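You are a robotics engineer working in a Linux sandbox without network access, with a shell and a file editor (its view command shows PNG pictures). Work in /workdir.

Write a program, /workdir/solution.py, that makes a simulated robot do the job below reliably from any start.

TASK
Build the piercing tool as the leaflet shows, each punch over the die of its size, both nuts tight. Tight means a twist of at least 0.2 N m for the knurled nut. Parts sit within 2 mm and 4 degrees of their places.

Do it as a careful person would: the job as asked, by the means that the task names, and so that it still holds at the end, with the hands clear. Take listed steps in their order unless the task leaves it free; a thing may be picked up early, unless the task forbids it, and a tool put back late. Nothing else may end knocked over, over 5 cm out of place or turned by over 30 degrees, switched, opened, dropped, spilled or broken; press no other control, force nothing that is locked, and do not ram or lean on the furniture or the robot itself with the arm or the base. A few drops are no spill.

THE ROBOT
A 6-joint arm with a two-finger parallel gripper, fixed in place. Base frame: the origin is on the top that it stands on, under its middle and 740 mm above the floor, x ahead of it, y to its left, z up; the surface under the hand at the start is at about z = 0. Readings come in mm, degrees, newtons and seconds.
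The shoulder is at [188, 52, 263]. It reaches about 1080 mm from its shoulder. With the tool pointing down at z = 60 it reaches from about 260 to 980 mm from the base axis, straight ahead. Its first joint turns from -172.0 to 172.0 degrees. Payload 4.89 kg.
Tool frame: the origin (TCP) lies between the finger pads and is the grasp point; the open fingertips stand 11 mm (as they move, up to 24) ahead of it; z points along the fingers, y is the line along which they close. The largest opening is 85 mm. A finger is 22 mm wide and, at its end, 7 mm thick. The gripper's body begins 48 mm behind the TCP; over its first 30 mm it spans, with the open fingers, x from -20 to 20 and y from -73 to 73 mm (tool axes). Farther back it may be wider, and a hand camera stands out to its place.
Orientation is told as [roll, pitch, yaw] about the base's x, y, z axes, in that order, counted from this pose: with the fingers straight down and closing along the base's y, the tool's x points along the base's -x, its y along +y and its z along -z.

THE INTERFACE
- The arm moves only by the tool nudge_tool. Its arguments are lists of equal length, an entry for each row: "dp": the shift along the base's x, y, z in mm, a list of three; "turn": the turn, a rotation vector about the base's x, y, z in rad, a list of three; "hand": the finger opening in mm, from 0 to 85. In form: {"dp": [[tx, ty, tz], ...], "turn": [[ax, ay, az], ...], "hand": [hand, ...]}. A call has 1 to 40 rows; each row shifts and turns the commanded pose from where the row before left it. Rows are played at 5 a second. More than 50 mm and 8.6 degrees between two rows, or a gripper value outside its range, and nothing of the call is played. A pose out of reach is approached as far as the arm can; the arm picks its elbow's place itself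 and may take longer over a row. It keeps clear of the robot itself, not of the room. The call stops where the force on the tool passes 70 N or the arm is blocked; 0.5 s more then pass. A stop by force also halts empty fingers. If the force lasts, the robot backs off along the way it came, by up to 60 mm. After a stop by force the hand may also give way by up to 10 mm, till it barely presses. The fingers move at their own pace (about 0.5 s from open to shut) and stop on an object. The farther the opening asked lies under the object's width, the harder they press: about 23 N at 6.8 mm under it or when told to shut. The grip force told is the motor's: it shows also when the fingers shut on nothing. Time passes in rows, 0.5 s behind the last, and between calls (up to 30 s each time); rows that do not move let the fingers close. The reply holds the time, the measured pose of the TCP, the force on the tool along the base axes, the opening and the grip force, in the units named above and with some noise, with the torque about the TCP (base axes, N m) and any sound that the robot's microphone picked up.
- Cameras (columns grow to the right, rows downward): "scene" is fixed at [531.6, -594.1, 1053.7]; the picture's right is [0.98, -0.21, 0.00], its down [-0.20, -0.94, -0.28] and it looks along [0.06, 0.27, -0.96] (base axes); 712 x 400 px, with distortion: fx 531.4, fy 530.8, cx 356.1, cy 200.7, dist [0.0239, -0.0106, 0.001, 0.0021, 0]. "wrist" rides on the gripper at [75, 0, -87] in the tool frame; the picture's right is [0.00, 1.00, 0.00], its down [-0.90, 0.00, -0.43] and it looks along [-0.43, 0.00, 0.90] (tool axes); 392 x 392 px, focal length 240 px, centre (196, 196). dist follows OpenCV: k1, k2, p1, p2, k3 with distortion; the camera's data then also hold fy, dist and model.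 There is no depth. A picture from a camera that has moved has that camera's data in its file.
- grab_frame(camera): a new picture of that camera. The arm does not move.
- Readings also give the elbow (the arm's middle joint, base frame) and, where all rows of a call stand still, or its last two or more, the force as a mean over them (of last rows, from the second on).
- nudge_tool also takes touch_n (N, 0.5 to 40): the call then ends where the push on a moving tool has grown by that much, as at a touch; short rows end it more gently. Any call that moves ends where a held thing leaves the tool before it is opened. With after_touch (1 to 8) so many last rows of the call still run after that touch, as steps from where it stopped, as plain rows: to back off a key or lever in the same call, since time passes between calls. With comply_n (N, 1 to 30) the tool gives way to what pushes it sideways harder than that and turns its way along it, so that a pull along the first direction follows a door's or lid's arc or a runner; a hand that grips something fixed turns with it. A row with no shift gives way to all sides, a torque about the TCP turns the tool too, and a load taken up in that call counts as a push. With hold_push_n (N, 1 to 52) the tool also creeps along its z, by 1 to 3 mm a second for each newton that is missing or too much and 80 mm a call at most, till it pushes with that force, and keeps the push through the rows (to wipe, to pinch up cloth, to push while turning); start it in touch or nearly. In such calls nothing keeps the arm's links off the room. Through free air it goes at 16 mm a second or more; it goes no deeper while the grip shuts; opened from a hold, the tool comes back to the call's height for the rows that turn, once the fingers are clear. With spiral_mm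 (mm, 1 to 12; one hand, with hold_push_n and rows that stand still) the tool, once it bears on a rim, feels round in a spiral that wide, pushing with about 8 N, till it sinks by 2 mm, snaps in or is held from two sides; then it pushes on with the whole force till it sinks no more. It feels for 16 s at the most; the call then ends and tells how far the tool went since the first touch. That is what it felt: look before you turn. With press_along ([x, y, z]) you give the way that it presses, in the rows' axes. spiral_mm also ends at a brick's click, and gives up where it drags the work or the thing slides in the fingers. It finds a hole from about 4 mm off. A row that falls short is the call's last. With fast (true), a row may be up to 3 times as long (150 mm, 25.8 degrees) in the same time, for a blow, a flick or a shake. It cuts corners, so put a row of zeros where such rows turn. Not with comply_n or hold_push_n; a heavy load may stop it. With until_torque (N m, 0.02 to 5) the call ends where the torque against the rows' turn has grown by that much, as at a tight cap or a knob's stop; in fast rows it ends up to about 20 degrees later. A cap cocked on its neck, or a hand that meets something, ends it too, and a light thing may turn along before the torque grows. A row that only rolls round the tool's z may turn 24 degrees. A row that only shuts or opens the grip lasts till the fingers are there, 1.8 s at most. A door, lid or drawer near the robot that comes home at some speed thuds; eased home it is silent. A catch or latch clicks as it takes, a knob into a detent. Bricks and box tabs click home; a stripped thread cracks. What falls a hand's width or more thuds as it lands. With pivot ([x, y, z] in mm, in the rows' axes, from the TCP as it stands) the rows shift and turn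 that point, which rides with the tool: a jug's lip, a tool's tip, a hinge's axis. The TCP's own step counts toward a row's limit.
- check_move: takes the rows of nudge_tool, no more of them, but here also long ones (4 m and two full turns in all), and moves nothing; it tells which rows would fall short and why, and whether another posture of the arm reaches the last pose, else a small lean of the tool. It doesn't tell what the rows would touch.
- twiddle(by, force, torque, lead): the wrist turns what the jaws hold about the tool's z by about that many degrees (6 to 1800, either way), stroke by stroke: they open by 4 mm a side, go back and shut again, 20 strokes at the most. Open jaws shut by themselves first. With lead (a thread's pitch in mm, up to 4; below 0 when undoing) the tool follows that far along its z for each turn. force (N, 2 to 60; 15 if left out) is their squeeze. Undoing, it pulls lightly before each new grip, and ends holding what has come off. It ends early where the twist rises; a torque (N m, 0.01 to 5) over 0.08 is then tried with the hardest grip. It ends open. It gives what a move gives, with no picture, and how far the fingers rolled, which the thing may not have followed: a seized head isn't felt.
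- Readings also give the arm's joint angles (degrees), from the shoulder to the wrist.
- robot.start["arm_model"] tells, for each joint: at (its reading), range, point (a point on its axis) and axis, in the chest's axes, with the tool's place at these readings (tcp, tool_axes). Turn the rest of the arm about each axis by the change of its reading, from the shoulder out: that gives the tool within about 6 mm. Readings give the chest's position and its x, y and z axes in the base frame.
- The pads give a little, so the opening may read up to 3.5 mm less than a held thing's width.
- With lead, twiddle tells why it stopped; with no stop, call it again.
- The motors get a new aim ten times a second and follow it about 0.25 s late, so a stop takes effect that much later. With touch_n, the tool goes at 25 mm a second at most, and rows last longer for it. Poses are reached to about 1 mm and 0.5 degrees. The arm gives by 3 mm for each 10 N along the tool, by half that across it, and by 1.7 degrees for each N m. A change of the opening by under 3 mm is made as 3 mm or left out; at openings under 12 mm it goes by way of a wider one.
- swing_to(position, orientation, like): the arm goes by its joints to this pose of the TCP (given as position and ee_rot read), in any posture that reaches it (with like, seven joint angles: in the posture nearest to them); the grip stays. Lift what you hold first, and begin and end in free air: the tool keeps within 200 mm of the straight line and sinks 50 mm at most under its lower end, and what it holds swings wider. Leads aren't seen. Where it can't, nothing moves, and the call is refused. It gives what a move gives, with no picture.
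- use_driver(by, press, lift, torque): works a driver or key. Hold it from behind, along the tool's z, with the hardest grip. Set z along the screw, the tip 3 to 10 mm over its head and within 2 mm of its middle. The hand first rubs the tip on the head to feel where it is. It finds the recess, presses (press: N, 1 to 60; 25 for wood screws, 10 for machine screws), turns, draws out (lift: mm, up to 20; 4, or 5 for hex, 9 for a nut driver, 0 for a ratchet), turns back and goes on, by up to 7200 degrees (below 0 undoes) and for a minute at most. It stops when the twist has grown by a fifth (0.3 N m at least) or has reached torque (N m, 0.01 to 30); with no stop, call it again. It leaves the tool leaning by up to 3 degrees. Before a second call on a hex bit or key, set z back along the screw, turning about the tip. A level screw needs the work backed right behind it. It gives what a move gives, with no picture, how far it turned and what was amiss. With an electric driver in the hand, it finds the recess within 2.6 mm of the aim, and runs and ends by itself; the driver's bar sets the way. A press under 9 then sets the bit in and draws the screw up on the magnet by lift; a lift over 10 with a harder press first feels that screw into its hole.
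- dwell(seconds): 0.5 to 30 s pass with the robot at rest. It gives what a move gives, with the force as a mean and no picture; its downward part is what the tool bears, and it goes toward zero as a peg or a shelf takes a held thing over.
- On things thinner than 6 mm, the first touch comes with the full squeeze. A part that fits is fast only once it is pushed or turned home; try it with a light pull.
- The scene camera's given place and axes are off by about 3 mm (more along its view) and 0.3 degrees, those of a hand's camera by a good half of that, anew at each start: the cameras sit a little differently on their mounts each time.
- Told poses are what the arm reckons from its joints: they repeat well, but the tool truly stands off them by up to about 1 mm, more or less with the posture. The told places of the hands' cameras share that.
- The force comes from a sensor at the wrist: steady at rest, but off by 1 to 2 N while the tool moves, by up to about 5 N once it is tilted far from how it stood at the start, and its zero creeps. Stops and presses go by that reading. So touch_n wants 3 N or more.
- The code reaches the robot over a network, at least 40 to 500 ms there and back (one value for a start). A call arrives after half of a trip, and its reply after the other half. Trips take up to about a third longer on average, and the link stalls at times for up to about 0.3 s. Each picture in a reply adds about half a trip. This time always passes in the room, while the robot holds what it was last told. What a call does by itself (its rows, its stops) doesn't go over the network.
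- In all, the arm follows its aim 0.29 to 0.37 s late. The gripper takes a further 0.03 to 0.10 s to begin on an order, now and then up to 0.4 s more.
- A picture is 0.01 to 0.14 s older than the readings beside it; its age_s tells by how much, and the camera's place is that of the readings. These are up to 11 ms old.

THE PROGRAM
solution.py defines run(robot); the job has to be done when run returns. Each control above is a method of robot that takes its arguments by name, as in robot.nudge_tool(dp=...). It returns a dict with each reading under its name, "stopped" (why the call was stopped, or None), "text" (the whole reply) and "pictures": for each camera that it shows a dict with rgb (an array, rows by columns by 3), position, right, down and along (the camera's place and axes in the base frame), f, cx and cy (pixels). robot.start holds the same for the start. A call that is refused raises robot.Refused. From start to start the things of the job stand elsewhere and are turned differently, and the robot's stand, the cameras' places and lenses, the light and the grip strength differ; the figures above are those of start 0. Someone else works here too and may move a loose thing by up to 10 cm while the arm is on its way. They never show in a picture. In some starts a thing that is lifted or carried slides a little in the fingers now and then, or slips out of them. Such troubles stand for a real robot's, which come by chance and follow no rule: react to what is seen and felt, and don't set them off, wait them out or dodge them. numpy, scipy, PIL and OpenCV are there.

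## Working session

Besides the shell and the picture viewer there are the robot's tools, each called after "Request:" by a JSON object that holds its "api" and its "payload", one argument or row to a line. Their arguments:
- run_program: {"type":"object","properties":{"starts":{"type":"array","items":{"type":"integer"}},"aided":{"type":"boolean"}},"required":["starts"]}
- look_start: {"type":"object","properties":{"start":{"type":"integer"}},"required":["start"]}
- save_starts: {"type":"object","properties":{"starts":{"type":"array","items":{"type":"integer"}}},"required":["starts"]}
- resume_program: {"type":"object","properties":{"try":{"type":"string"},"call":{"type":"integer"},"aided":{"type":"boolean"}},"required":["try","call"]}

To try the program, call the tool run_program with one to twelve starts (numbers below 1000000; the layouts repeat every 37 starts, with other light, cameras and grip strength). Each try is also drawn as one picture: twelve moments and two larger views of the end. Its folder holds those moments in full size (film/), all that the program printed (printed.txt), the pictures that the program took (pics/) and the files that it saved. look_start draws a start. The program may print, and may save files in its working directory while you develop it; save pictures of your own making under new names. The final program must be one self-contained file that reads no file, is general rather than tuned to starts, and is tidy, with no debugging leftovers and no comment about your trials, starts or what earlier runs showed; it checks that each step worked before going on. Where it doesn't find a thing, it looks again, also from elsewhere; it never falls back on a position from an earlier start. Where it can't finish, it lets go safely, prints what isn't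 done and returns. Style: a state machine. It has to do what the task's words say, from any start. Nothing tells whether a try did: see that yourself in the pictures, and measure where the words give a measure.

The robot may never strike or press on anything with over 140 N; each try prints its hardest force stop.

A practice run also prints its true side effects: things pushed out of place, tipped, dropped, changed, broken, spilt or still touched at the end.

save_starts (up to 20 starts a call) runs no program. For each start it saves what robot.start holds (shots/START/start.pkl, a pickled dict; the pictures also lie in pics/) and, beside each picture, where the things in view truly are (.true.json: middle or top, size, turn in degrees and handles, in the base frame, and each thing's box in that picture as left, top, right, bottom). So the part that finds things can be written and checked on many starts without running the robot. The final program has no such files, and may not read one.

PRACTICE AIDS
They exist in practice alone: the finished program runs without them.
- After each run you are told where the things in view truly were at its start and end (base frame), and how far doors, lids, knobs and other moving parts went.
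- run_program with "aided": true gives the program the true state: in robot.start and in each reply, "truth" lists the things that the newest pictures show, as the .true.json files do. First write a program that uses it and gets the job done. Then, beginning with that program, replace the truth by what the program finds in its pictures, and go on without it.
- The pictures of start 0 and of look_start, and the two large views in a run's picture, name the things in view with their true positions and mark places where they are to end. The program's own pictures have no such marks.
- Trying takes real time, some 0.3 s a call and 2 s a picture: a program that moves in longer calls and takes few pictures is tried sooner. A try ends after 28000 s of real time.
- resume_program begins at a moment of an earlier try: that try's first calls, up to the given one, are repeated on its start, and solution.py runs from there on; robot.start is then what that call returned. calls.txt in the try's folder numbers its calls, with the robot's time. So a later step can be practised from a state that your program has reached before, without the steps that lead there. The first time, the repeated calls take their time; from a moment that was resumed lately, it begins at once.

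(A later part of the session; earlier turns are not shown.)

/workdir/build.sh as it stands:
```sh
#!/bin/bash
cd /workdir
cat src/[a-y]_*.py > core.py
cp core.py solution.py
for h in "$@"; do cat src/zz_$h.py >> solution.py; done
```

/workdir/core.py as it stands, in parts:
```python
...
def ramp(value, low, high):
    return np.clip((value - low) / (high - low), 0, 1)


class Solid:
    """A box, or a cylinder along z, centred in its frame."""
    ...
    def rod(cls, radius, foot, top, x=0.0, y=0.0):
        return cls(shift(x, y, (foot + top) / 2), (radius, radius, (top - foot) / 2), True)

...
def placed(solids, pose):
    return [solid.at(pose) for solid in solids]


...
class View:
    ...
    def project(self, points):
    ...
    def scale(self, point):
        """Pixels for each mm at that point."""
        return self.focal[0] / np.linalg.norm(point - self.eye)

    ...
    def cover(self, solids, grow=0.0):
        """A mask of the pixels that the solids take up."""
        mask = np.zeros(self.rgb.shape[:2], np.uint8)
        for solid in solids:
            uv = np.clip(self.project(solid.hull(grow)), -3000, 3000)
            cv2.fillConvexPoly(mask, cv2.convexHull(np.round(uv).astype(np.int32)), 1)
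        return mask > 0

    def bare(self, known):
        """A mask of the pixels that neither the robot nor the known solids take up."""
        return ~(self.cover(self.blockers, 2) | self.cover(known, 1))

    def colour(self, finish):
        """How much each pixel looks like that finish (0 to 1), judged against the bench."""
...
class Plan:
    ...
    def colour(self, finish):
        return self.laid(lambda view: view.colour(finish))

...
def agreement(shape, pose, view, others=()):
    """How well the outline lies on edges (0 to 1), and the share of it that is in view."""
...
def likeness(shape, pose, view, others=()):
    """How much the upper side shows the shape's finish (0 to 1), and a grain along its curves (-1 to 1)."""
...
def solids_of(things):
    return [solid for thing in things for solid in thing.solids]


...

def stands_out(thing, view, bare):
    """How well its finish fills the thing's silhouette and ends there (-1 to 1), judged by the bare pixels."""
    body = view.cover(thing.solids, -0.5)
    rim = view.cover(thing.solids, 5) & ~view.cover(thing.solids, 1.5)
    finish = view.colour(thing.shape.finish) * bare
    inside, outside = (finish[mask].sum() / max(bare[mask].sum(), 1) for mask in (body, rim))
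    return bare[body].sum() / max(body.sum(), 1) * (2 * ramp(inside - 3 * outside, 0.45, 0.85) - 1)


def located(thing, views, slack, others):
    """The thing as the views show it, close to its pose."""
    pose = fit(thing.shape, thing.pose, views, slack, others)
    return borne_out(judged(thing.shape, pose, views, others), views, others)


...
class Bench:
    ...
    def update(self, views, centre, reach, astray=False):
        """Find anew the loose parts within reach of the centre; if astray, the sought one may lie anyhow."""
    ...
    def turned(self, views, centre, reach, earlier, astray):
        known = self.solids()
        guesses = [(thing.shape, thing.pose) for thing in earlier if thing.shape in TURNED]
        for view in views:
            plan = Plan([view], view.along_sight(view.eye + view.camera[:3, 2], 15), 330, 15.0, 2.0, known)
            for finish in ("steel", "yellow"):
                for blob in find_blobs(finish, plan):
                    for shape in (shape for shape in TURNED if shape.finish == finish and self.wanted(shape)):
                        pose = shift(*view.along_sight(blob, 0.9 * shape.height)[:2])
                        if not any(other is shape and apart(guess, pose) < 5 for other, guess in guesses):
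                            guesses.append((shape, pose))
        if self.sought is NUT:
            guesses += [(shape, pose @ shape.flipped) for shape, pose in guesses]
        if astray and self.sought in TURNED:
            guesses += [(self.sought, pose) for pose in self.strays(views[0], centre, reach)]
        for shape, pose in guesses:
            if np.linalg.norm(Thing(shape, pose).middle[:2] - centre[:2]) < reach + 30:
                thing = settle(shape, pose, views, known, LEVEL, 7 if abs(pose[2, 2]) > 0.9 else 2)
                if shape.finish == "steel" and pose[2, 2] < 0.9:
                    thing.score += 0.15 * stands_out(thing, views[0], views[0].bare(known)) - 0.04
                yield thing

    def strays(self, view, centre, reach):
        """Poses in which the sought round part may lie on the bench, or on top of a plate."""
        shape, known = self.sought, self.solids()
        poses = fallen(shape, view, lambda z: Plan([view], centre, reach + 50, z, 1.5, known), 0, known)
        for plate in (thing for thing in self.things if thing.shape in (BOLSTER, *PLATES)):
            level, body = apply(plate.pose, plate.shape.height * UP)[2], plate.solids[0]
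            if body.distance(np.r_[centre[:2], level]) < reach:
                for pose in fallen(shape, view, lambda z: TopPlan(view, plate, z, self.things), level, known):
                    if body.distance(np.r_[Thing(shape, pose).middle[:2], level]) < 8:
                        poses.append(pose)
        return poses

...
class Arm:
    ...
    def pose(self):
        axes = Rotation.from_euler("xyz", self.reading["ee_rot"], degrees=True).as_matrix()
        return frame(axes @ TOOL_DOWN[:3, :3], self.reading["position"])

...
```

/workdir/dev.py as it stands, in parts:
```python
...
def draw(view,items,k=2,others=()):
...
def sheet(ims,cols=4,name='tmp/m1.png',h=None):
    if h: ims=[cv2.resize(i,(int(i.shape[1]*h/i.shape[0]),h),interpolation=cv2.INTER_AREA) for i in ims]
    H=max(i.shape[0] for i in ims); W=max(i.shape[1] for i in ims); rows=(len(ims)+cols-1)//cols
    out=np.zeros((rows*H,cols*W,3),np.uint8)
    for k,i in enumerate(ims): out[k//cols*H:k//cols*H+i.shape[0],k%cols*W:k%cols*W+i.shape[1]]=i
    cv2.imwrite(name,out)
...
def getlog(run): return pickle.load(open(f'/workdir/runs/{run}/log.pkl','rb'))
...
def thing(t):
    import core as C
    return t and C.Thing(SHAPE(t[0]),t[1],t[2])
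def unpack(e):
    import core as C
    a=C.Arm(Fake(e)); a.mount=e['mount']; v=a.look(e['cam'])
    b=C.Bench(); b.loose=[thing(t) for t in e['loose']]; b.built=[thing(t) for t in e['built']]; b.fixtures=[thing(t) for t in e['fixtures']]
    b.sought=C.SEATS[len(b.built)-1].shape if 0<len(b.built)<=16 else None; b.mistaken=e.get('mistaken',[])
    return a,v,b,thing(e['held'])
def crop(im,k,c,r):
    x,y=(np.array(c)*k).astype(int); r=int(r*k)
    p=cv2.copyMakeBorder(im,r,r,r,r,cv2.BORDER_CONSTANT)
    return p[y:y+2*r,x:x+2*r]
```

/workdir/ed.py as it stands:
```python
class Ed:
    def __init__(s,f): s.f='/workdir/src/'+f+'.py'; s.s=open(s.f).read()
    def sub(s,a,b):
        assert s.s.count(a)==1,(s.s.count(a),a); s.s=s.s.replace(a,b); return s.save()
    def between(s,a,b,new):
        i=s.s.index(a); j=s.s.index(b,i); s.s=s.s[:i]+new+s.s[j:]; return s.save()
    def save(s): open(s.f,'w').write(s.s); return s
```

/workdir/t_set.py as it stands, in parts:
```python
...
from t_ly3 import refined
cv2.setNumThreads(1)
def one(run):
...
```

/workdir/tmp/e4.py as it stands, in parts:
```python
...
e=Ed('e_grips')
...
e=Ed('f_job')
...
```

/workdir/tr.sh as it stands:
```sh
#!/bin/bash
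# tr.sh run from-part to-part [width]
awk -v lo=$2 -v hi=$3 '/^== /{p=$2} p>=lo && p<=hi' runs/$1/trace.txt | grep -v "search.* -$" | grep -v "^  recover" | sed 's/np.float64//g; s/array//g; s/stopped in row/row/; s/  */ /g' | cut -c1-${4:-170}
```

Request:
{"api": "run_program", "payload": {
  "starts": [148,149,150,151,152,154,155,156,157,158,159,160],
  "aided": true
}}

```text
start 148: the program ran to its end; ended at 810 s after 567 calls; force stops 0; side effects: none; picture: runs/048_start148/film.png
truly, at the start (base frame, mm): guide pillar middle [750.0, -240.0, 48.0], turned 0.0 degrees; guide pillar middle [795.0, -240.0, 48.0], turned 0.0 degrees; small die bush middle [926.0, -433.0, 9.0], turned -23.0 degrees; medium die bush middle [771.0, -297.0, 9.0], turned -175.0 degrees; large die bush middle [906.0, -186.0, 9.0], turned -30.0 degrees; die plate middle [270.0, -298.0, 15.0], turned 0.0 degrees; stripper plate middle [272.0, -445.0, 15.0], turned 3.0 degrees; die spring middle [701.0, -448.0, 15.0], turned 85.0 degrees; die spring middle [606.0, -140.0, 15.0], turned -159.0 degrees; punch plate middle [270.0, -224.0, 29.0], turned 0.0 degrees; small punch middle [885.0, -240.0, 31.0], turned 0.0 degrees; medium punch middle [660.0, -498.0, 27.0], turned -105.0 degrees; large punch middle [816.0, -395.0, 27.0], turned -152.0 degrees; backing plate middle [503.0, -465.0, 5.0], turned -121.0 degrees; knurled nut middle [677.0, -232.0, 9.0], turned 14.0 degrees; knurled nut middle [724.0, -301.0, 9.0], turned -60.0 degrees
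truly, at the end (base frame, mm): guide pillar middle [621.0, -330.0, 48.0], turned -13.0 degrees; guide pillar middle [477.0, -330.0, 48.0], turned -32.0 degrees; die plate middle [550.0, -330.0, 27.0], turned 0.0 degrees; stripper plate middle [550.0, -330.0, 36.0], turned 0.0 degrees; punch plate middle [548.0, -330.0, 90.0], turned 0.0 degrees; small punch middle [642.0, -329.0, 63.0], turned -26.0 degrees; backing plate middle [548.0, -329.0, 94.0], turned -180.0 degrees; knurled nut middle [502.0, -330.0, 114.0], turned -1.0 degrees; knurled nut middle [594.0, -330.0, 114.0], turned -75.0 degrees; tool bolster middle [550.0, -330.0, 11.0], turned 0.0 degrees; piercing tool leaflet middle [648.0, -10.0, 133.0], turned -1.0 degrees
aim: the held thing left the tool (test)
aim: the held thing left the tool (test)
aim: the held thing left the tool (test)
aim: the held thing left the tool (test)
sight: the small punch is not as it was
sight: the small punch is not as it was
sight: the small punch is not as it was
sight: the small punch is not as it was
sight: the small punch is not as it was
sight: the small punch is not as it was
sight: the small punch is not as it was
sight: the small punch is not as it was
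sight: the small punch is not as it was
sight: the small punch is not as it was
SKIP small punch
pick: the fingers missed the medium punch
sight: the medium punch is not as it was
pick: the fingers missed the medium punch
pick: the fingers missed the medium punch
pick: the fingers missed the medium punch
pick: the fingers missed the medium punch
pick: the fingers missed the medium punch
pick: the fingers missed the medium punch
sight: the medium punch is not as it was
aim: the held thing left the tool (test)
check: the large punch is not in its seat
The piercing tool is built and both nuts are tight.

start 149: the program ran to its end; ended at 558 s after 380 calls; force stops 0; side effects: none; picture: runs/048_start149/film.png
truly, at the start (base frame, mm): guide pillar middle [750.0, -140.0, 48.0], turned 0.0 degrees; guide pillar middle [795.0, -140.0, 48.0], turned 0.0 degrees; small die bush middle [788.0, -334.0, 9.0], turned -2.0 degrees; medium die bush middle [672.0, -360.0, 9.0], turned 43.0 degrees; large die bush middle [936.0, -315.0, 9.0], turned -113.0 degrees; die plate middle [268.0, -203.0, 15.0], turned -3.0 degrees; stripper plate middle [266.0, -346.0, 15.0], turned 0.0 degrees; die spring middle [759.0, 46.0, 15.0], turned -101.0 degrees; die spring middle [810.0, -284.0, 15.0], turned -48.0 degrees; punch plate middle [543.0, -127.0, 19.0], turned -177.0 degrees; small punch middle [885.0, -140.0, 31.0], turned 0.0 degrees; medium punch middle [916.0, -202.0, 27.0], turned 150.0 degrees; large punch middle [884.0, -345.0, 27.0], turned 27.0 degrees; backing plate middle [270.0, -272.0, 15.0], turned 0.0 degrees; knurled nut middle [744.0, -284.0, 9.0], turned -117.0 degrees; knurled nut middle [827.0, -223.0, 9.0], turned 117.0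 degrees
truly, at the end (base frame, mm): guide pillar middle [622.0, -230.0, 48.0], turned -15.0 degrees; guide pillar middle [478.0, -230.0, 48.0], turned -31.0 degrees; die plate middle [550.0, -230.0, 27.0], turned 0.0 degrees; stripper plate middle [550.0, -230.0, 36.0], turned 0.0 degrees; punch plate middle [549.0, -230.0, 90.0], turned 0.0 degrees; backing plate middle [549.0, -230.0, 94.0], turned 0.0 degrees; knurled nut middle [595.0, -230.0, 114.0], turned -131.0 degrees; knurled nut middle [503.0, -230.0, 114.0], turned 102.0 degrees; tool bolster middle [550.0, -230.0, 11.0], turned 0.0 degrees; piercing tool leaflet middle [463.0, 100.0, 133.0], turned 9.0 degrees
aim: the held thing left the tool (test)
aim: the held thing left the tool (test)
aim: the held thing left the tool (test)
The piercing tool is built and both nuts are tight.

start 150: the program ran to its end; ended at 528 s after 376 calls; force stops 0; side effects: none; picture: runs/048_start150/film.png
truly, at the start (base frame, mm): guide pillar middle [240.0, -350.0, 48.0], turned 90.0 degrees; guide pillar middle [240.0, -305.0, 48.0], turned 90.0 degrees; small die bush middle [398.0, -185.0, 9.0], turned -11.0 degrees; medium die bush middle [326.0, -412.0, 9.0], turned -123.0 degrees; large die bush middle [232.0, -493.0, 9.0], turned 111.0 degrees; die plate middle [298.0, -830.0, 15.0], turned 90.0 degrees; stripper plate middle [446.0, -830.0, 15.0], turned 90.0 degrees; die spring middle [507.0, -547.0, 15.0], turned 97.0 degrees; die spring middle [247.0, -562.0, 15.0], turned 21.0 degrees; punch plate middle [169.0, -824.0, 24.0], turned -169.0 degrees; small punch middle [240.0, -215.0, 31.0], turned 90.0 degrees; medium punch middle [296.0, -355.0, 27.0], turned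 180.0 degrees; large punch middle [428.0, -530.0, 27.0], turned 131.0 degrees; backing plate middle [503.0, -745.0, 5.0], turned 89.0 degrees; knurled nut middle [453.0, -346.0, 9.0], turned 127.0 degrees; knurled nut middle [378.0, -394.0, 9.0], turned -138.0 degrees
truly, at the end (base frame, mm): guide pillar middle [330.0, -478.0, 48.0], turned 57.0 degrees; guide pillar middle [330.0, -622.0, 48.0], turned 90.0 degrees; die plate middle [330.0, -550.0, 27.0], turned 90.0 degrees; stripper plate middle [330.0, -550.0, 36.0], turned 90.0 degrees; die spring middle [330.0, -622.0, 56.0], turned 83.0 degrees; die spring middle [331.0, -477.0, 56.0], turned 44.0 degrees; punch plate middle [330.0, -550.0, 90.0], turned 90.0 degrees; backing plate middle [329.0, -550.0, 94.0], turned 90.0 degrees; knurled nut middle [330.0, -504.0, 114.0], turned 109.0 degrees; knurled nut middle [330.0, -596.0, 114.0], turned -154.0 degrees; tool bolster middle [330.0, -550.0, 11.0], turned 90.0 degrees; piercing tool leaflet middle [3.0, -512.0, 133.0], turned 95.0 degrees
aim: the held thing left the tool (test)
aim: the held thing left the tool (test)
pick: stopped in row 1: the held thing left the tool; the commanded pose is now the measured one
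The piercing tool is built and both nuts are tight.

start 151: the program ran to its end; ended at 791 s after 480 calls; force stops 0; side effects: none; picture: runs/048_start151/film.png
truly, at the start (base frame, mm): guide pillar middle [240.0, -350.0, 48.0], turned 90.0 degrees; guide pillar middle [240.0, -305.0, 48.0], turned 90.0 degrees; small die bush middle [378.0, -690.0, 9.0], turned -36.0 degrees; medium die bush middle [403.0, -230.0, 9.0], turned 89.0 degrees; large die bush middle [467.0, -710.0, 9.0], turned 72.0 degrees; die plate middle [298.0, -830.0, 15.0], turned 90.0 degrees; stripper plate middle [452.0, -831.0, 15.0], turned 90.0 degrees; die spring middle [276.0, -699.0, 15.0], turned -100.0 degrees; die spring middle [228.0, -422.0, 15.0], turned -51.0 degrees; punch plate middle [128.0, -814.0, 19.0], turned 175.0 degrees; small punch middle [240.0, -215.0, 31.0], turned 90.0 degrees; medium punch middle [348.0, -134.0, 27.0], turned -4.0 degrees; large punch middle [336.0, -244.0, 27.0], turned -75.0 degrees; backing plate middle [470.0, -569.0, 5.0], turned -9.0 degrees; knurled nut middle [455.0, -236.0, 9.0], turned -92.0 degrees; knurled nut middle [434.0, -186.0, 9.0], turned -67.0 degrees
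truly, at the end (base frame, mm): guide pillar middle [330.0, -622.0, 48.0], turned 90.0 degrees; guide pillar middle [248.0, -391.0, 25.0], turned -64.0 degrees; small die bush middle [378.0, -690.0, 9.0], turned -36.0 degrees; medium die bush middle [403.0, -230.0, 9.0], turned 89.0 degrees; large die bush middle [467.0, -710.0, 9.0], turned 72.0 degrees; die plate middle [298.0, -830.0, 15.0], turned 90.0 degrees; stripper plate middle [452.0, -831.0, 15.0], turned 90.0 degrees; die spring middle [276.0, -699.0, 15.0], turned -100.0 degrees; die spring middle [227.0, -423.0, 15.0], turned -50.0 degrees; punch plate middle [128.0, -814.0, 19.0], turned 175.0 degrees; small punch middle [240.0, -215.0, 31.0], turned 90.0 degrees; medium punch middle [348.0, -134.0, 27.0], turned -4.0 degrees; large punch middle [336.0, -244.0, 27.0], turned -75.0 degrees; backing plate middle [470.0, -569.0, 5.0], turned -9.0 degrees; knurled nut middle [455.0, -236.0, 9.0], turned -92.0 degrees; knurled nut middle [434.0, -186.0, 9.0], turned -67.0 degrees
aim: the held thing left the tool (test)
approach: the guide pillar is out of reach
sight: the guide pillar is not as it was
drag: stopped in row 1: the force on the tool changed by as much as was asked; the commanded pose now lies on the row's line, as far along as the tool got
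sight: the guide pillar is not as it was
drag: stopped in row 1: the force on the tool changed by as much as was asked; the commanded pose now lies on the row's line, as far along as the tool got
sight: the guide pillar is not as it was
sight: the guide pillar is not as it was
search: the guide pillar is not to be seen
sight: the guide pillar is not as it was
approach: the guide pillar is out of reach
sight: the guide pillar is not as it was
drag: stopped in row 1: the force on the tool changed by as much as was asked; the commanded pose now lies on the row's line, as far along as the tool got
sight: the guide pillar is not as it was
drag: stopped in row 1: the force on the tool changed by as much as was asked; the commanded pose now lies on the row's line, as far along as the tool got
sight: the guide pillar is not as it was
approach: the guide pillar is out of reach
sight: the guide pillar is not as it was
search: the guide pillar is not to be seen
Not done: guide pillar, small die bush, medium die bush, large die bush, die plate, stripper plate, die spring, die spring, punch plate, small punch, medium punch, large punch, backing plate, knurled nut, knurled nut, tightening the nuts

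start 152: the program ran to its end; ended at 866 s after 600 calls; force stops 0; side effects: none; picture: runs/048_start152/film.png
truly, at the start (base frame, mm): guide pillar middle [650.0, -240.0, 48.0], turned 0.0 degrees; guide pillar middle [695.0, -240.0, 48.0], turned 0.0 degrees; small die bush middle [705.0, -520.0, 9.0], turned 32.0 degrees; medium die bush middle [649.0, -352.0, 9.0], turned 179.0 degrees; large die bush middle [714.0, -466.0, 9.0], turned 46.0 degrees; die plate middle [170.0, -298.0, 15.0], turned 0.0 degrees; stripper plate middle [170.0, -446.0, 15.0], turned 0.0 degrees; die spring middle [579.0, -169.0, 15.0], turned 174.0 degrees; die spring middle [635.0, -309.0, 15.0], turned -116.0 degrees; punch plate middle [371.0, -195.0, 19.0], turned 173.0 degrees; small punch middle [785.0, -240.0, 31.0], turned 0.0 degrees; medium punch middle [731.0, -162.0, 27.0], turned -26.0 degrees; large punch middle [908.0, -304.0, 27.0], turned 97.0 degrees; backing plate middle [170.0, -372.0, 15.0], turned 0.0 degrees; knurled nut middle [623.0, -410.0, 9.0], turned 134.0 degrees; knurled nut middle [568.0, -237.0, 9.0], turned -21.0 degrees
truly, at the end (base frame, mm): guide pillar middle [378.0, -330.0, 48.0], turned -31.0 degrees; guide pillar middle [522.0, -330.0, 48.0], turned -15.0 degrees; die plate middle [450.0, -330.0, 27.0], turned 0.0 degrees; stripper plate middle [450.0, -330.0, 36.0], turned 0.0 degrees; punch plate middle [449.0, -330.0, 90.0], turned 0.0 degrees; large punch middle [853.0, -297.0, 8.0], turned 59.0 degrees; backing plate middle [449.0, -330.0, 94.0], turned 0.0 degrees; knurled nut middle [495.0, -330.0, 114.0], turned 133.0 degrees; knurled nut middle [403.0, -330.0, 114.0], turned -37.0 degrees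; tool bolster middle [450.0, -330.0, 11.0], turned 0.0 degrees; piercing tool leaflet middle [542.0, -20.0, 133.0], turned 0.0 degrees
aim: the held thing left the tool (test)
aim: the held thing left the tool (test)
aim: stopped in row 7: the held thing left the tool; the commanded pose is now the measured one
approach: the die plate is out of reach
approach: the die plate is out of reach
aim: the held thing left the tool (test)
sight: the medium punch is not as it was
aim: the held thing left the tool (test)
sight: the large punch is not as it was
sight: the large punch is not as it was
sight: the large punch is not as it was
sight: the large punch is not as it was
sight: the large punch is not as it was
search: the large punch is not to be seen
SKIP large punch
aim: stopped in row 7: the held thing left the tool; the commanded pose is now the measured one
The piercing tool is built and both nuts are tight.

start 154: the program ran to its end; ended at 613 s after 424 calls; force stops 0; side effects: none; picture: runs/048_start154/film.png
truly, at the start (base frame, mm): guide pillar middle [750.0, -240.0, 48.0], turned 0.0 degrees; guide pillar middle [795.0, -240.0, 48.0], turned 0.0 degrees; small die bush middle [614.0, -155.0, 9.0], turned -64.0 degrees; medium die bush middle [990.0, -301.0, 9.0], turned 18.0 degrees; large die bush middle [624.0, -212.0, 9.0], turned -136.0 degrees; die plate middle [271.0, -304.0, 15.0], turned 4.0 degrees; stripper plate middle [270.0, -446.0, 15.0], turned 0.0 degrees; die spring middle [609.0, -513.0, 15.0], turned 95.0 degrees; die spring middle [1041.0, -345.0, 15.0], turned 67.0 degrees; punch plate middle [269.0, -227.0, 29.0], turned -1.0 degrees; small punch middle [885.0, -240.0, 31.0], turned 0.0 degrees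; medium punch middle [812.0, -407.0, 27.0], turned -63.0 degrees; large punch middle [900.0, -391.0, 27.0], turned -120.0 degrees; backing plate middle [454.0, -469.0, 5.0], turned -128.0 degrees; knurled nut middle [653.0, -410.0, 9.0], turned 177.0 degrees; knurled nut middle [899.0, -332.0, 9.0], turned -113.0 degrees
truly, at the end (base frame, mm): guide pillar middle [622.0, -330.0, 48.0], turned -14.0 degrees; guide pillar middle [478.0, -330.0, 48.0], turned -30.0 degrees; die plate middle [550.0, -330.0, 27.0], turned 0.0 degrees; stripper plate middle [550.0, -330.0, 36.0], turned 0.0 degrees; punch plate middle [549.0, -330.0, 90.0], turned -1.0 degrees; backing plate middle [550.0, -330.0, 94.0], turned 179.0 degrees; knurled nut middle [503.0, -330.0, 114.0], turned 177.0 degrees; knurled nut middle [595.0, -330.0, 114.0], turned -130.0 degrees; tool bolster middle [550.0, -330.0, 11.0], turned 0.0 degrees; piercing tool leaflet middle [626.0, 8.0, 133.0], turned -2.0 degrees
aim: the held thing left the tool (test)
sight: the small die bush is not as it was
sight: the small die bush is not as it was
aim: the held thing left the tool (test)
sight: the die spring is not as it was
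aim: the held thing left the tool (test)
The piercing tool is built and both nuts are tight.

start 155: the program ran to its end; ended at 537 s after 387 calls; force stops 0; side effects: none; picture: runs/048_start155/film.png
truly, at the start (base frame, mm): guide pillar middle [700.0, -190.0, 48.0], turned 0.0 degrees; guide pillar middle [745.0, -190.0, 48.0], turned 0.0 degrees; small die bush middle [722.0, -306.0, 9.0], turned 92.0 degrees; medium die bush middle [988.0, -287.0, 9.0], turned -90.0 degrees; large die bush middle [889.0, -399.0, 9.0], turned 98.0 degrees; die plate middle [221.0, -225.0, 15.0], turned -3.0 degrees; stripper plate middle [222.0, -398.0, 15.0], turned 2.0 degrees; die spring middle [769.0, -322.0, 15.0], turned 19.0 degrees; die spring middle [759.0, -259.0, 15.0], turned -20.0 degrees; punch plate middle [475.0, -157.0, 19.0], turned 174.0 degrees; small punch middle [835.0, -190.0, 31.0], turned 0.0 degrees; medium punch middle [602.0, -170.0, 27.0], turned 119.0 degrees; large punch middle [577.0, -429.0, 27.0], turned 101.0 degrees; backing plate middle [220.0, -322.0, 15.0], turned 0.0 degrees; knurled nut middle [842.0, -317.0, 9.0], turned -177.0 degrees; knurled nut middle [657.0, -241.0, 9.0], turned 100.0 degrees
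truly, at the end (base frame, mm): guide pillar middle [428.0, -280.0, 48.0], turned -12.0 degrees; guide pillar middle [572.0, -280.0, 48.0], turned -167.0 degrees; die plate middle [500.0, -280.0, 27.0], turned 0.0 degrees; stripper plate middle [500.0, -280.0, 36.0], turned 0.0 degrees; punch plate middle [499.0, -280.0, 90.0], turned 0.0 degrees; backing plate middle [500.0, -281.0, 94.0], turned 0.0 degrees; knurled nut middle [453.0, -280.0, 114.0], turned 167.0 degrees; knurled nut middle [545.0, -280.0, 114.0], turned 84.0 degrees; tool bolster middle [500.0, -280.0, 11.0], turned 0.0 degrees; piercing tool leaflet middle [569.0, 28.0, 133.0], turned 7.0 degrees
aim: the held thing left the tool (test)
check: the guide pillar is not in its seat
aim: the held thing left the tool (test)
aim: the held thing left the tool (test)
The piercing tool is built and both nuts are tight.

start 156: the program ran to its end; ended at 1272 s after 719 calls; force stops 0; side effects: none; picture: runs/048_start156/film.png
truly, at the start (base frame, mm): guide pillar middle [750.0, -240.0, 48.0], turned 0.0 degrees; guide pillar middle [795.0, -240.0, 48.0], turned 0.0 degrees; small die bush middle [409.0, -361.0, 9.0], turned 151.0 degrees; medium die bush middle [741.0, -414.0, 9.0], turned -61.0 degrees; large die bush middle [833.0, -423.0, 9.0], turned -153.0 degrees; die plate middle [272.0, -300.0, 15.0], turned -1.0 degrees; stripper plate middle [271.0, -445.0, 15.0], turned 2.0 degrees; die spring middle [523.0, -450.0, 15.0], turned -33.0 degrees; die spring middle [971.0, -357.0, 15.0], turned 155.0 degrees; punch plate middle [308.0, -212.0, 29.0], turned 12.0 degrees; small punch middle [885.0, -240.0, 31.0], turned 0.0 degrees; medium punch middle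 [826.0, -513.0, 27.0], turned 158.0 degrees; large punch middle [782.0, -422.0, 27.0], turned 80.0 degrees; backing plate middle [455.0, -476.0, 5.0], turned -96.0 degrees; knurled nut middle [639.0, -435.0, 9.0], turned -146.0 degrees; knurled nut middle [888.0, -329.0, 9.0], turned -81.0 degrees
truly, at the end (base frame, mm): guide pillar middle [478.0, -330.0, 48.0], turned -30.0 degrees; guide pillar middle [622.0, -330.0, 48.0], turned -5.0 degrees; medium die bush middle [722.0, -539.0, 9.0], turned 89.0 degrees; die plate middle [550.0, -330.0, 27.0], turned 0.0 degrees; stripper plate middle [550.0, -330.0, 36.0], turned 0.0 degrees; punch plate middle [549.0, -330.0, 90.0], turned 0.0 degrees; large punch middle [551.0, -480.0, 8.0], turned 63.0 degrees; backing plate middle [549.0, -331.0, 94.0], turned 0.0 degrees; knurled nut middle [503.0, -330.0, 114.0], turned -138.0 degrees; knurled nut middle [595.0, -330.0, 114.0], turned -97.0 degrees; tool bolster middle [550.0, -330.0, 11.0], turned 0.0 degrees; piercing tool leaflet middle [525.0, 5.0, 133.0], turned 11.0 degrees
aim: the held thing left the tool (test)
aim: stopped in row 8: the held thing left the tool; the commanded pose is now the measured one
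search: the medium die bush is not to be seen
search: the medium die bush is not to be seen
sight: the medium die bush is not as it was
SKIP medium die bush
aim: the held thing left the tool (test)
approach: the large die bush is out of reach
aim: stopped in row 5: the held thing left the tool; the commanded pose is now the measured one
pick: stopped in row 1: the held thing left the tool; the commanded pose is now the measured one
aim: the held thing left the tool (test)
aim: the held thing left the tool (test)
aim: the held thing left the tool (test)
sight: the large punch is not as it was
sight: the large punch is not as it was
sight: the large punch is not as it was
sight: the large punch is not as it was
sight: the large punch is not as it was
search: the large punch is not to be seen
SKIP large punch
The piercing tool is built and both nuts are tight.

start 157: the program ran to its end; ended at 790 s after 592 calls; force stops 0; side effects: none; picture: runs/048_start157/film.png
truly, at the start (base frame, mm): guide pillar middle [750.0, -240.0, 48.0], turned 0.0 degrees; guide pillar middle [795.0, -240.0, 48.0], turned 0.0 degrees; small die bush middle [882.0, -464.0, 9.0], turned 109.0 degrees; medium die bush middle [821.0, -106.0, 9.0], turned 11.0 degrees; large die bush middle [996.0, -208.0, 9.0], turned -78.0 degrees; die plate middle [273.0, -309.0, 15.0], turned 2.0 degrees; stripper plate middle [270.0, -446.0, 15.0], turned 0.0 degrees; die spring middle [526.0, -453.0, 15.0], turned -103.0 degrees; die spring middle [924.0, -398.0, 15.0], turned 151.0 degrees; punch plate middle [270.0, -224.0, 29.0], turned 0.0 degrees; small punch middle [885.0, -240.0, 31.0], turned 0.0 degrees; medium punch middle [598.0, -194.0, 27.0], turned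 -127.0 degrees; large punch middle [544.0, -133.0, 27.0], turned 62.0 degrees; backing plate middle [270.0, -372.0, 15.0], turned 0.0 degrees; knurled nut middle [788.0, -427.0, 9.0], turned 172.0 degrees; knurled nut middle [765.0, -360.0, 9.0], turned -101.0 degrees
truly, at the end (base frame, mm): guide pillar middle [478.0, -330.0, 48.0], turned -30.0 degrees; guide pillar middle [622.0, -330.0, 48.0], turned -145.0 degrees; die plate middle [550.0, -330.0, 27.0], turned 0.0 degrees; stripper plate middle [550.0, -330.0, 36.0], turned 0.0 degrees; punch plate middle [549.0, -330.0, 90.0], turned 0.0 degrees; backing plate middle [549.0, -329.0, 94.0], turned -1.0 degrees; knurled nut middle [595.0, -330.0, 114.0], turned 160.0 degrees; knurled nut middle [503.0, -329.0, 114.0], turned -121.0 degrees; tool bolster middle [550.0, -330.0, 11.0], turned 0.0 degrees; piercing tool leaflet middle [515.0, 2.0, 133.0], turned 3.0 degrees
aim: the held thing left the tool (test)
check: the guide pillar is not in its seat
pick: stopped in row 1: the held thing left the tool; the commanded pose is now the measured one
aim: the held thing left the tool (test)
approach: the small punch is out of reach
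sight: the small punch is not as it was
aim: the held thing left the tool (test)
aim: the held thing left the tool (test)
stage: stopped in row 1: the held thing left the tool; the commanded pose is now the measured one
aim: the held thing left the tool (test)
aim: the held thing left the tool (test)
The piercing tool is built and both nuts are tight.

start 158: the program ran to its end; ended at 630 s after 431 calls; force stops 0; side effects: none; picture: runs/048_start158/film.png
truly, at the start (base frame, mm): guide pillar middle [750.0, -240.0, 48.0], turned 0.0 degrees; guide pillar middle [795.0, -240.0, 48.0], turned 0.0 degrees; small die bush middle [467.0, -254.0, 9.0], turned -153.0 degrees; medium die bush middle [926.0, -296.0, 9.0], turned 151.0 degrees; large die bush middle [881.0, -178.0, 9.0], turned 173.0 degrees; die plate middle [269.0, -287.0, 15.0], turned 1.0 degrees; stripper plate middle [270.0, -446.0, 15.0], turned 0.0 degrees; die spring middle [598.0, -468.0, 15.0], turned -62.0 degrees; die spring middle [839.0, -426.0, 15.0], turned 57.0 degrees; punch plate middle [270.0, -224.0, 29.0], turned 0.0 degrees; small punch middle [885.0, -240.0, 31.0], turned 0.0 degrees; medium punch middle [1033.0, -347.0, 27.0], turned 81.0 degrees; large punch middle [850.0, -75.0, 27.0], turned 69.0 degrees; backing plate middle [270.0, -372.0, 15.0], turned 0.0 degrees; knurled nut middle [703.0, -364.0, 9.0], turned 36.0 degrees; knurled nut middle [919.0, -497.0, 9.0], turned 133.0 degrees
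truly, at the end (base frame, mm): guide pillar middle [478.0, -330.0, 48.0], turned -29.0 degrees; guide pillar middle [622.0, -330.0, 48.0], turned -14.0 degrees; die plate middle [551.0, -330.0, 27.0], turned 0.0 degrees; stripper plate middle [550.0, -330.0, 36.0], turned 0.0 degrees; punch plate middle [550.0, -330.0, 90.0], turned 0.0 degrees; backing plate middle [549.0, -330.0, 94.0], turned 0.0 degrees; knurled nut middle [504.0, -330.0, 114.0], turned 77.0 degrees; knurled nut middle [596.0, -330.0, 114.0], turned 133.0 degrees; tool bolster middle [550.0, -330.0, 11.0], turned 0.0 degrees; piercing tool leaflet middle [584.0, -31.0, 133.0], turned -9.0 degrees
pick: the fingers missed the large die bush
sight: the large die bush is not as it was
aim: the held thing left the tool (test)
check: the large die bush is not in its seat
aim: stopped in row 4: the held thing left the tool; the commanded pose is now the measured one
aim: the held thing left the tool (test)
aim: the held thing left the tool (test)
aim: the held thing left the tool (test)
The piercing tool is built and both nuts are tight.

start 159: the program ran to its end; ended at 501 s after 345 calls; force stops 0; side effects: none; picture: runs/048_start159/film.png
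truly, at the start (base frame, mm): guide pillar middle [750.0, -240.0, 48.0], turned 0.0 degrees; guide pillar middle [795.0, -240.0, 48.0], turned 0.0 degrees; small die bush middle [835.0, -293.0, 9.0], turned 80.0 degrees; medium die bush middle [1010.0, -251.0, 9.0], turned -47.0 degrees; large die bush middle [947.0, -181.0, 9.0], turned 135.0 degrees; die plate middle [270.0, -298.0, 15.0], turned 0.0 degrees; stripper plate middle [270.0, -446.0, 15.0], turned 0.0 degrees; die spring middle [786.0, -466.0, 15.0], turned 153.0 degrees; die spring middle [696.0, -391.0, 15.0], turned 107.0 degrees; punch plate middle [270.0, -224.0, 29.0], turned 0.0 degrees; small punch middle [885.0, -240.0, 31.0], turned 0.0 degrees; medium punch middle [744.0, -412.0, 27.0], turned 118.0 degrees; large punch middle [890.0, -374.0, 27.0], turned 2.0 degrees; backing plate middle [270.0, -372.0, 15.0], turned 0.0 degrees; knurled nut middle [878.0, -495.0, 9.0], turned 22.0 degrees; knurled nut middle [778.0, -533.0, 9.0], turned 86.0 degrees
truly, at the end (base frame, mm): guide pillar middle [478.0, -330.0, 48.0], turned -15.0 degrees; guide pillar middle [622.0, -330.0, 48.0], turned -15.0 degrees; die plate middle [550.0, -330.0, 27.0], turned 0.0 degrees; stripper plate middle [550.0, -330.0, 36.0], turned 0.0 degrees; punch plate middle [550.0, -331.0, 90.0], turned 0.0 degrees; backing plate middle [550.0, -331.0, 94.0], turned 0.0 degrees; knurled nut middle [596.0, -331.0, 114.0], turned 23.0 degrees; knurled nut middle [504.0, -330.0, 114.0], turned 86.0 degrees; tool bolster middle [550.0, -330.0, 11.0], turned 0.0 degrees; piercing tool leaflet middle [479.0, -26.0, 133.0], turned 21.0 degrees
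aim: the held thing left the tool (test)
The piercing tool is built and both nuts are tight.

start 160: the program ran to its end; ended at 1028 s after 699 calls; force stops 0; side effects: none; picture: runs/048_start160/film.png
truly, at the start (base frame, mm): guide pillar middle [240.0, -350.0, 48.0], turned 90.0 degrees; guide pillar middle [240.0, -305.0, 48.0], turned 90.0 degrees; small die bush middle [462.0, -474.0, 9.0], turned 110.0 degrees; medium die bush middle [377.0, -274.0, 9.0], turned 3.0 degrees; large die bush middle [316.0, -409.0, 9.0], turned 127.0 degrees; die plate middle [298.0, -830.0, 15.0], turned 90.0 degrees; stripper plate middle [446.0, -830.0, 15.0], turned 90.0 degrees; die spring middle [131.0, -237.0, 15.0], turned 77.0 degrees; die spring middle [373.0, -391.0, 15.0], turned 48.0 degrees; punch plate middle [150.0, -841.0, 19.0], turned 5.0 degrees; small punch middle [240.0, -215.0, 31.0], turned 90.0 degrees; medium punch middle [214.0, -56.0, 27.0], turned -100.0 degrees; large punch middle [493.0, -386.0, 27.0], turned -11.0 degrees; backing plate middle [463.0, -549.0, 5.0], turned 28.0 degrees; knurled nut middle [328.0, -235.0, 9.0], turned 135.0 degrees; knurled nut middle [160.0, -365.0, 9.0], turned -130.0 degrees
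truly, at the end (base frame, mm): guide pillar middle [330.0, -622.0, 48.0], turned 90.0 degrees; guide pillar middle [330.0, -478.0, 48.0], turned 90.0 degrees; die plate middle [330.0, -550.0, 27.0], turned 90.0 degrees; stripper plate middle [330.0, -550.0, 36.0], turned 90.0 degrees; die spring middle [329.0, -622.0, 56.0], turned 33.0 degrees; punch plate middle [330.0, -550.0, 90.0], turned 90.0 degrees; backing plate middle [330.0, -550.0, 94.0], turned 90.0 degrees; knurled nut middle [330.0, -504.0, 114.0], turned 119.0 degrees; knurled nut middle [330.0, -596.0, 114.0], turned -117.0 degrees; tool bolster middle [330.0, -550.0, 11.0], turned 90.0 degrees; piercing tool leaflet middle [0.0, -525.0, 133.0], turned 97.0 degrees
aim: the held thing left the tool (test)
aim: the held thing left the tool (test)
aim: the held thing left the tool (test)
check: the large die bush is not in its seat
pick: stopped in row 1: the held thing left the tool; the commanded pose is now the measured one
aim: the held thing left the tool (test)
approach: the die spring is out of reach
drag: there is no clear way for the hand
approach: the die spring is out of reach
sight: the die spring is not as it was
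search: the die spring is not to be seen
sight: the die spring is not as it was
approach: the die spring is out of reach
aim: stopped in row 4: the held thing left the tool; the commanded pose is now the measured one
aim: the held thing left the tool (test)
approach: the small punch is out of reach
approach: the small punch is out of reach
sight: the small punch is not as it was
aim: the held thing left the tool (test)
The piercing tool is built and both nuts are tight.
```

```bash
cd /workdir; ./tr.sh 048_start152 13 13 170 | grep -v 'check would' | head -30; ./tr.sh 048_start156 13 13 170 | grep -v 'check would' | head -24;  ./tr.sh 048_start156 4 4 170 | grep -v 'check would' | head -24
```

```text
== 13 large punch #408 t=621.5
 sight #410-411 [ 907.1 -305.9 -0. ] 0.66 err [-0.9 -1.9 -0.5] tilt 0.0/0 lean 0 cost 2.0
 #416 nudge [] pos [832.8, -307.5, 215.5] F [0.0, -0.7, 0.6] o 21.6 g 0.1 | ['heard: thud']
 DROP large punch row 4/17 at [384.1 23.9 173.1]
 !! aim #414-417 t=635.0: the held thing left the tool (test) 
 search #421-424 [(([ 851.4, -299.5, 7.9]), (0.62), 'err [-1.6 -2.5 -0.1] tilt 86.0/86')]
 !! sight #426-427 t=649.3: the large punch is not as it was 
 search #429-432 [(([ 851.3, -299.3, 7.9]), (0.55), 'err [-1.7 -2.3 -0.1] tilt 86.0/86')]
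 !! sight #434-435 t=660.0: the large punch is not as it was 
 search #437-440 [(([ 851.3, -299.4, 7.9]), (0.51), 'err [-1.7 -2.4 -0.1] tilt 86.0/86')]
 !! sight #442-443 t=670.4: the large punch is not as it was 
 search #445-448 [(([ 851. , -299. , 7.9]), (0.64), 'err [-2. -2. -0.1] tilt 86.0/86')]
 !! sight #450-451 t=682.1: the large punch is not as it was 
 search #453-456 [(([ 851.1, -298.7, 7.9]), (0.65), 'err [-1.9 -1.7 -0.1] tilt 86.0/86')]
 !! sight #458-459 t=694.0: the large punch is not as it was 
 !! search #532-535 t=775.4: the large punch is not to be seen [punch 0.00 [ 473.6 -330.4 35.9]]
 SKIP large punch
== 13 large punch #550 t=944.3
 sight #552-553 [ 781.7 -422.2 -0. ] 0.75 err [-0.3 -0.2 -0.5] tilt 0.0/0 lean 0 cost 1.6
 DROP large punch row 2/12 at [232.5 -92. 172.7]
 !! aim #556-559 t=959.5: the held thing left the tool (test) 
 search #563-566 [(([ 726.7, -396.8, 7.9]), (0.61), 'err [-0.3 -0.8 -0.1] tilt 86.0/86')]
 sight #568-569 [ 749.8 -407.8 6. ] 0.57 err [-0.9 -0. -0.1] tilt 86.0/86 lean 4 cost 65.0
 #578 nudge [4] pos [526.1, -466.4, 26.6] F [-0.8, -0.3, 1.9] o 17.6 g 28.4 | row 19: touch 
 stage #572-581 
 !! sight #583-584 t=1010.9: the large punch is not as it was 
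 search #586-589 [(([ 550.6, -480.3, 7.9]), (0.61), 'err [-0.4 -0.3 -0.1] tilt 86.0/86')]
 !! sight #591-592 t=1025.8: the large punch is not as it was 
 search #594-597 [(([ 550.6, -480.2, 7.9]), (0.56), 'err [-0.4 -0.2 -0.1] tilt 86.0/86')]
 !! sight #599-600 t=1040.5: the large punch is not as it was 
 search #605-608 [(([ 550.1, -480.4, 7.9]), (0.69), 'err [-0.9 -0.4 -0.1] tilt 86.0/86')]
 !! sight #610-611 t=1063.0: the large punch is not as it was 
 search #613-616 [(([ 550.8, -480.5, 7.9]), (0.64), 'err [-0.2 -0.5 -0.1] tilt 86.0/86')]
 !! sight #618-619 t=1077.8: the large punch is not as it was 
 !! search #666-669 t=1181.3: the large punch is not to be seen [punch 0.00 [ 574.3 -330.2 35.8]]
 SKIP large punch
== 4 medium die bush #138 t=206.3
 sight #140-141 [ 741. -414.4 -0. ] 0.67 err [ 0. -0.4 -0.5] tilt 0.0/0 lean 0 cost 2.3
 #146 nudge [] pos [578.4, -345.0, 149.8] F [-0.5, 0.3, 0.4] o 5.6 g 0.0 | row 8: the held thing left the tool 
 !! aim #144-146 t=221.6: row 8: the held thing left the tool; the commanded pose is now the me 
 !! search #207-210 t=314.7: the medium die bush is not to be seen [bush 0.00 [ 548.3 -329.9 13.9]]
 !! search #277-280 t=447.7: the medium die bush is not to be seen [bush 0.00 [ 548.3 -329.9 13.9]]
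 search #301-304 [(([ 721.4, -538.3, 8.5]), (0.38), 'err [-0.6 0.7 -0.5] tilt 0.0/90')]
 !! sight #306-307 t=497.1: the medium die bush is not as it was 
 SKIP medium die bush
```

```bash
cd /workdir && cat > t_ly5.py <<'EOF'
# usage: t_ly5.py run:n ... -> all matches of the sought part near its true place, with the crop
from dev import *; import core as C, sys
np.set_printoptions(precision=2,suppress=True,linewidth=200)
ims=[]
for a in sys.argv[1:]:
    run,n=a.split(':'); e=[e for e in getlog(run) if e['n']==int(n)][0]
    arm,v,b,h=unpack(e); sh=b.sought
    T=[t for t in e['truth'] if t['name']==sh.name]; t0=max(T,key=lambda t:t['tilt']); c=np.array(t0['centre'],float)
    cen=thing(e['part']).middle if e['tag']=='sight' else c
    seen=[]; acc=b.accept
    def spy(things,views): seen.extend(things); acc(things,views)
    b.accept=spy; b.update([v],cen,60,True)
    print(a,e['tag'],t0['centre'],t0['tilt'],'accepted',[(t.shape.name,t.middle,round(t.score,2)) for t in b.loose if np.linalg.norm(t.middle-c)<50])
    near=sorted([t for t in seen if np.linalg.norm(t.middle-c)<30],key=lambda t:-t.score)[:3]; known=C.solids_of(t for t in b.things if np.linalg.norm(t.middle-c)>30)
    for t in near: print('   ',t.shape.name,t.middle,t.pose[:3,2],round(t.score,2),np.round(C.agreement(t.shape,t.pose,v,known),2),np.round(C.likeness(t.shape,t.pose,v,known),2),C.stands_out(t,v,v.bare(known)).round(2))
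    r=60*v.scale(c); k=int(np.clip(200/r,2,8))
    st=cv2.resize((np.dstack([v.colour(sh.finish)]*3)*255).astype(np.uint8),None,fx=k,fy=k)
    ims+=[cv2.resize(crop(i,k,v.project(c),r),(390,390)) for i in (draw(v,[(t.shape,t.pose) for t in near[:1]],k),st)]
sheet(ims,4)
EOF
timeout 300 ./py t_ly5.py 048_start152:427 048_start152:443 048_start156:584 048_start156:600 048_start156:304 048_start156:307
```

```text
048_start152:427 sight [853.0, -297.0, 8.0] 86 accepted []
    large punch [ 850.49 -298.2     7.85] [-0.97  0.22  0.07] 0.33 [0.4 1. ] [1.   0.78] -0.22
    large punch [ 850.19 -298.19    7.85] [-0.97  0.22  0.07] 0.32 [0.4 1. ] [1.   0.77] -0.27
    large punch [ 850.49 -299.12    7.85] [-0.96  0.26  0.07] 0.28 [0.38 1.  ] [0.94 0.7 ] -0.38
048_start152:443 sight [853.0, -297.0, 8.0] 86 accepted []
    large punch [ 851.12 -298.23    7.85] [-0.97  0.21  0.07] 0.37 [0.44 1.  ] [0.99 0.77] -0.25
    large punch [ 859.83 -300.52    7.85] [-0.97  0.22  0.07] 0.18 [0.19 1.  ] [0.76 0.66] 0.19
    large punch [ 858.18 -299.72    7.85] [ 0.98 -0.19  0.07] 0.07 [0.22 1.  ] [0.8  0.58] -0.71
048_start156:584 sight [551.0, -480.0, 8.0] 86 accepted []
    large punch [ 550.02 -479.39    7.97] [-0.86  0.51  0.07] 0.28 [0.46 1.  ] [0.99 0.57] -0.94
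    large punch [ 571.79 -476.89   26.5 ] [-0.  0.  1.] 0.15 [0.15 1.  ] [1.  0.3] -0.99
    large punch [ 572.34 -477.06   26.5 ] [-0.  0.  1.] 0.15 [0.15 1.  ] [1.  0.3] -0.99
048_start156:600 sight [551.0, -480.0, 8.0] 86 accepted []
    large punch [ 550.49 -479.21    7.85] [-0.86  0.51  0.07] 0.29 [0.48 1.  ] [0.99 0.56] -0.95
    large punch [ 549.61 -478.9     7.85] [-0.87  0.5   0.07] 0.25 [0.44 1.  ] [1.   0.56] -1.0
    large punch [ 557.4  -483.52    7.85] [-0.86  0.5   0.07] 0.15 [0.26 1.  ] [0.76 0.49] -0.49
048_start156:304 search [722.0, -539.0, 9.0] 90 accepted [('medium die bush', array([ 721.4 , -538.23,    8.5 ]), np.float64(0.37))]
    small punch [ 710.43 -530.65   26.5 ] [-0.  0.  1.] 0.38 [0.38 1.  ] [ 1.   -0.09] -1.0
    medium die bush [ 721.4  -538.23    8.5 ] [-0. -0.  1.] 0.37 [0.37 1.  ] [1.   0.48] -1.0
    medium die bush [ 721.37 -538.06    8.5 ] [-0. -0.  1.] 0.37 [0.37 1.  ] [1.   0.48] -1.0
048_start156:307 sight [722.0, -539.0, 9.0] 90 accepted []
    medium die bush [ 721.55 -536.94    8.5 ] [-0. -0.  1.] 0.28 [0.28 1.  ] [1.   0.17] -1.0
    medium die bush [ 721.58 -537.42    8.5 ] [-0.  0.  1.] 0.27 [0.27 1.  ] [1.   0.22] -1.0
    medium die bush [ 721.28 -539.2     8.5 ] [1.   0.01 0.  ] 0.25 [0.44 1.  ] [1.   0.49] -1.0
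```

View /workdir/tmp/m1.png

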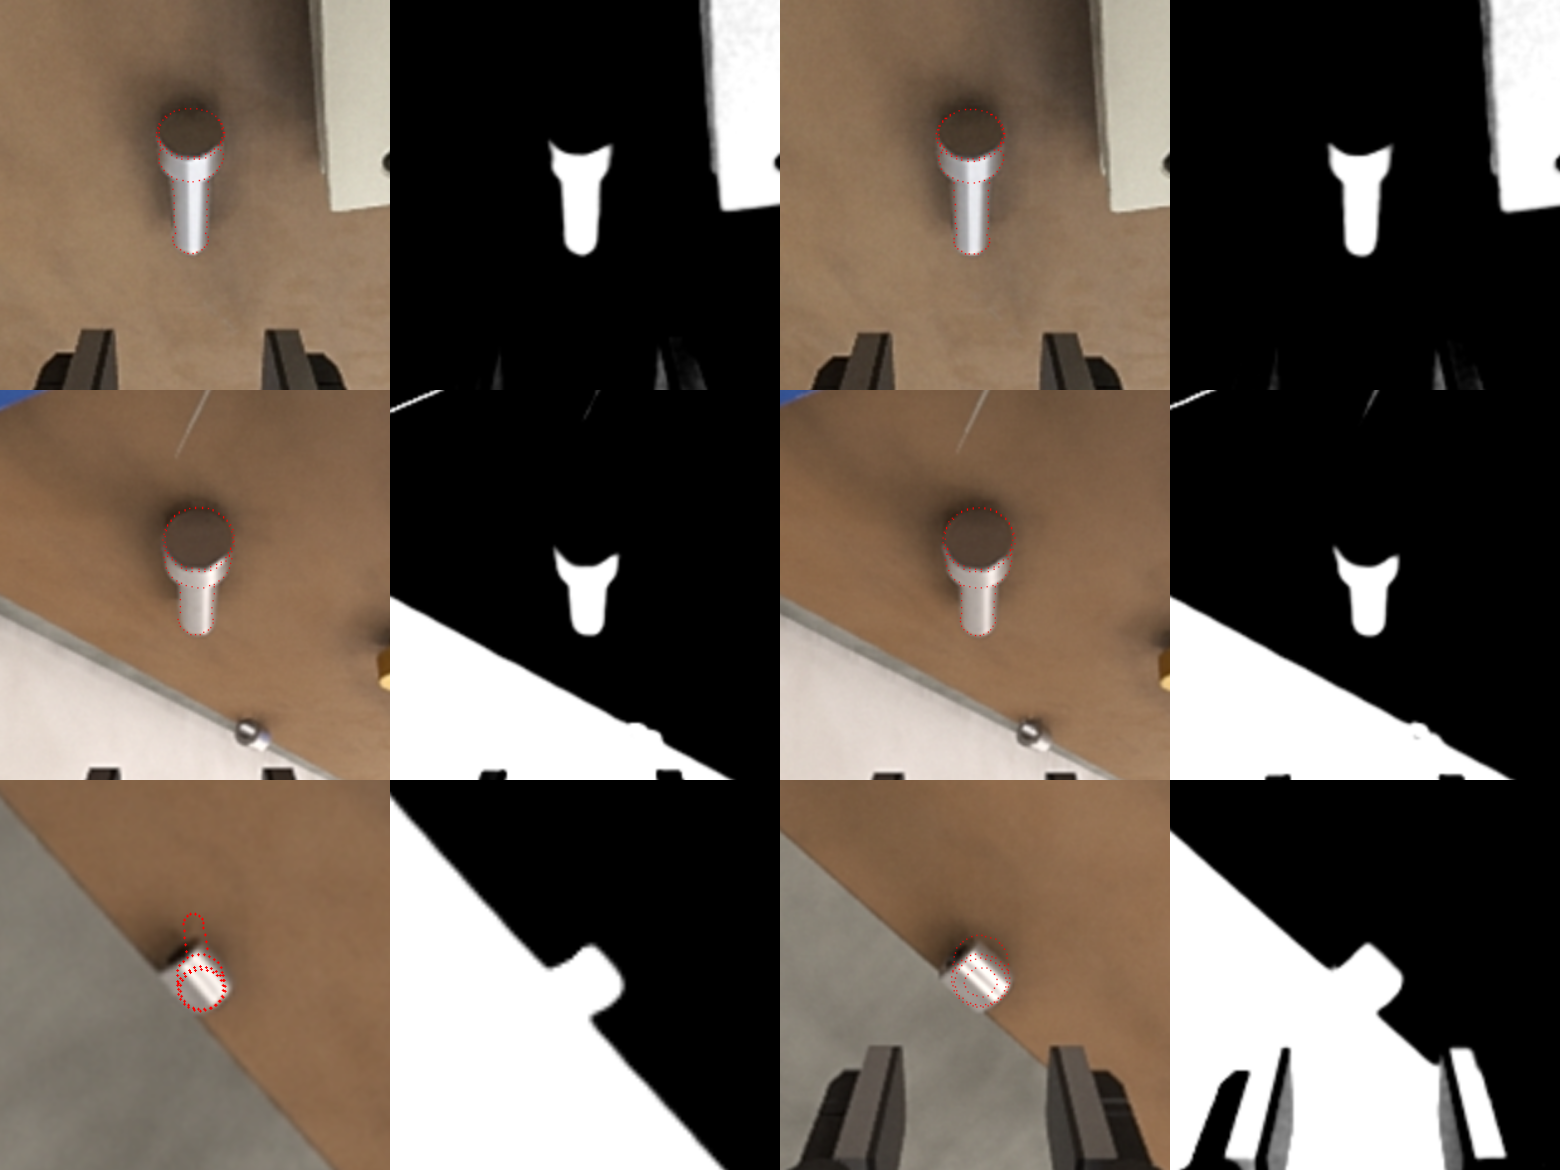

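```bash
cd /workdir && cat > tmp/e5.py <<'EOF'
from ed import Ed
e=Ed('c_bench')
e.between('def stands_out(','def located(','''def stands_out(thing, view, bare):
    """How well its finish fills a round thing's mantle and ends at its rim (0 to 1), judged by the bare pixels."""
    faces = [Solid.rod(radius, z, z) for radius, *ends in thing.shape.sections for z in ends]
    mantle = view.cover(thing.solids, -0.5) & ~view.cover(placed(faces, thing.pose))
    rim = view.cover(thing.solids, 5) & ~view.cover(thing.solids, 1.5)
    finish = view.colour(thing.shape.finish) * bare
    inside, outside = (finish[mask].sum() / max(bare[mask].sum(), 1) for mask in (mantle, rim))
    return bare[mantle].sum() / max(mantle.sum(), 1) * ramp(inside - 3 * outside, 0.55, 0.9)


''')
e.sub('thing.score += 0.15 * stands_out(thing, views[0], views[0].bare(known)) - 0.04','thing.score += 0.2 * stands_out(thing, views[0], views[0].bare(known)) - 0.06')
e.sub('level]) < 8:','level]) < 3:')
EOF
./py tmp/e5.py; ./build.sh dev; sed -i 's/^cv2.setNumThreads(1)/cv2.setNumThreads(1); C.stands_out=lambda *a:0.3/' t_set.py; export OMP_NUM_THREADS=1 OPENBLAS_NUM_THREADS=1; time timeout 550 ./py t_set.py b 048
```

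```text
215 Counter({'guide pillar': 63, 'large punch': 44, 'die spring': 26, 'small punch': 22, 'medium die bush': 22, 'large die bush': 18, 'medium punch': 8, 'small die bush': 6, 'knurled nut': 6})
real	1m49.618s
user	3m11.700s
sys	0m0.830s
```

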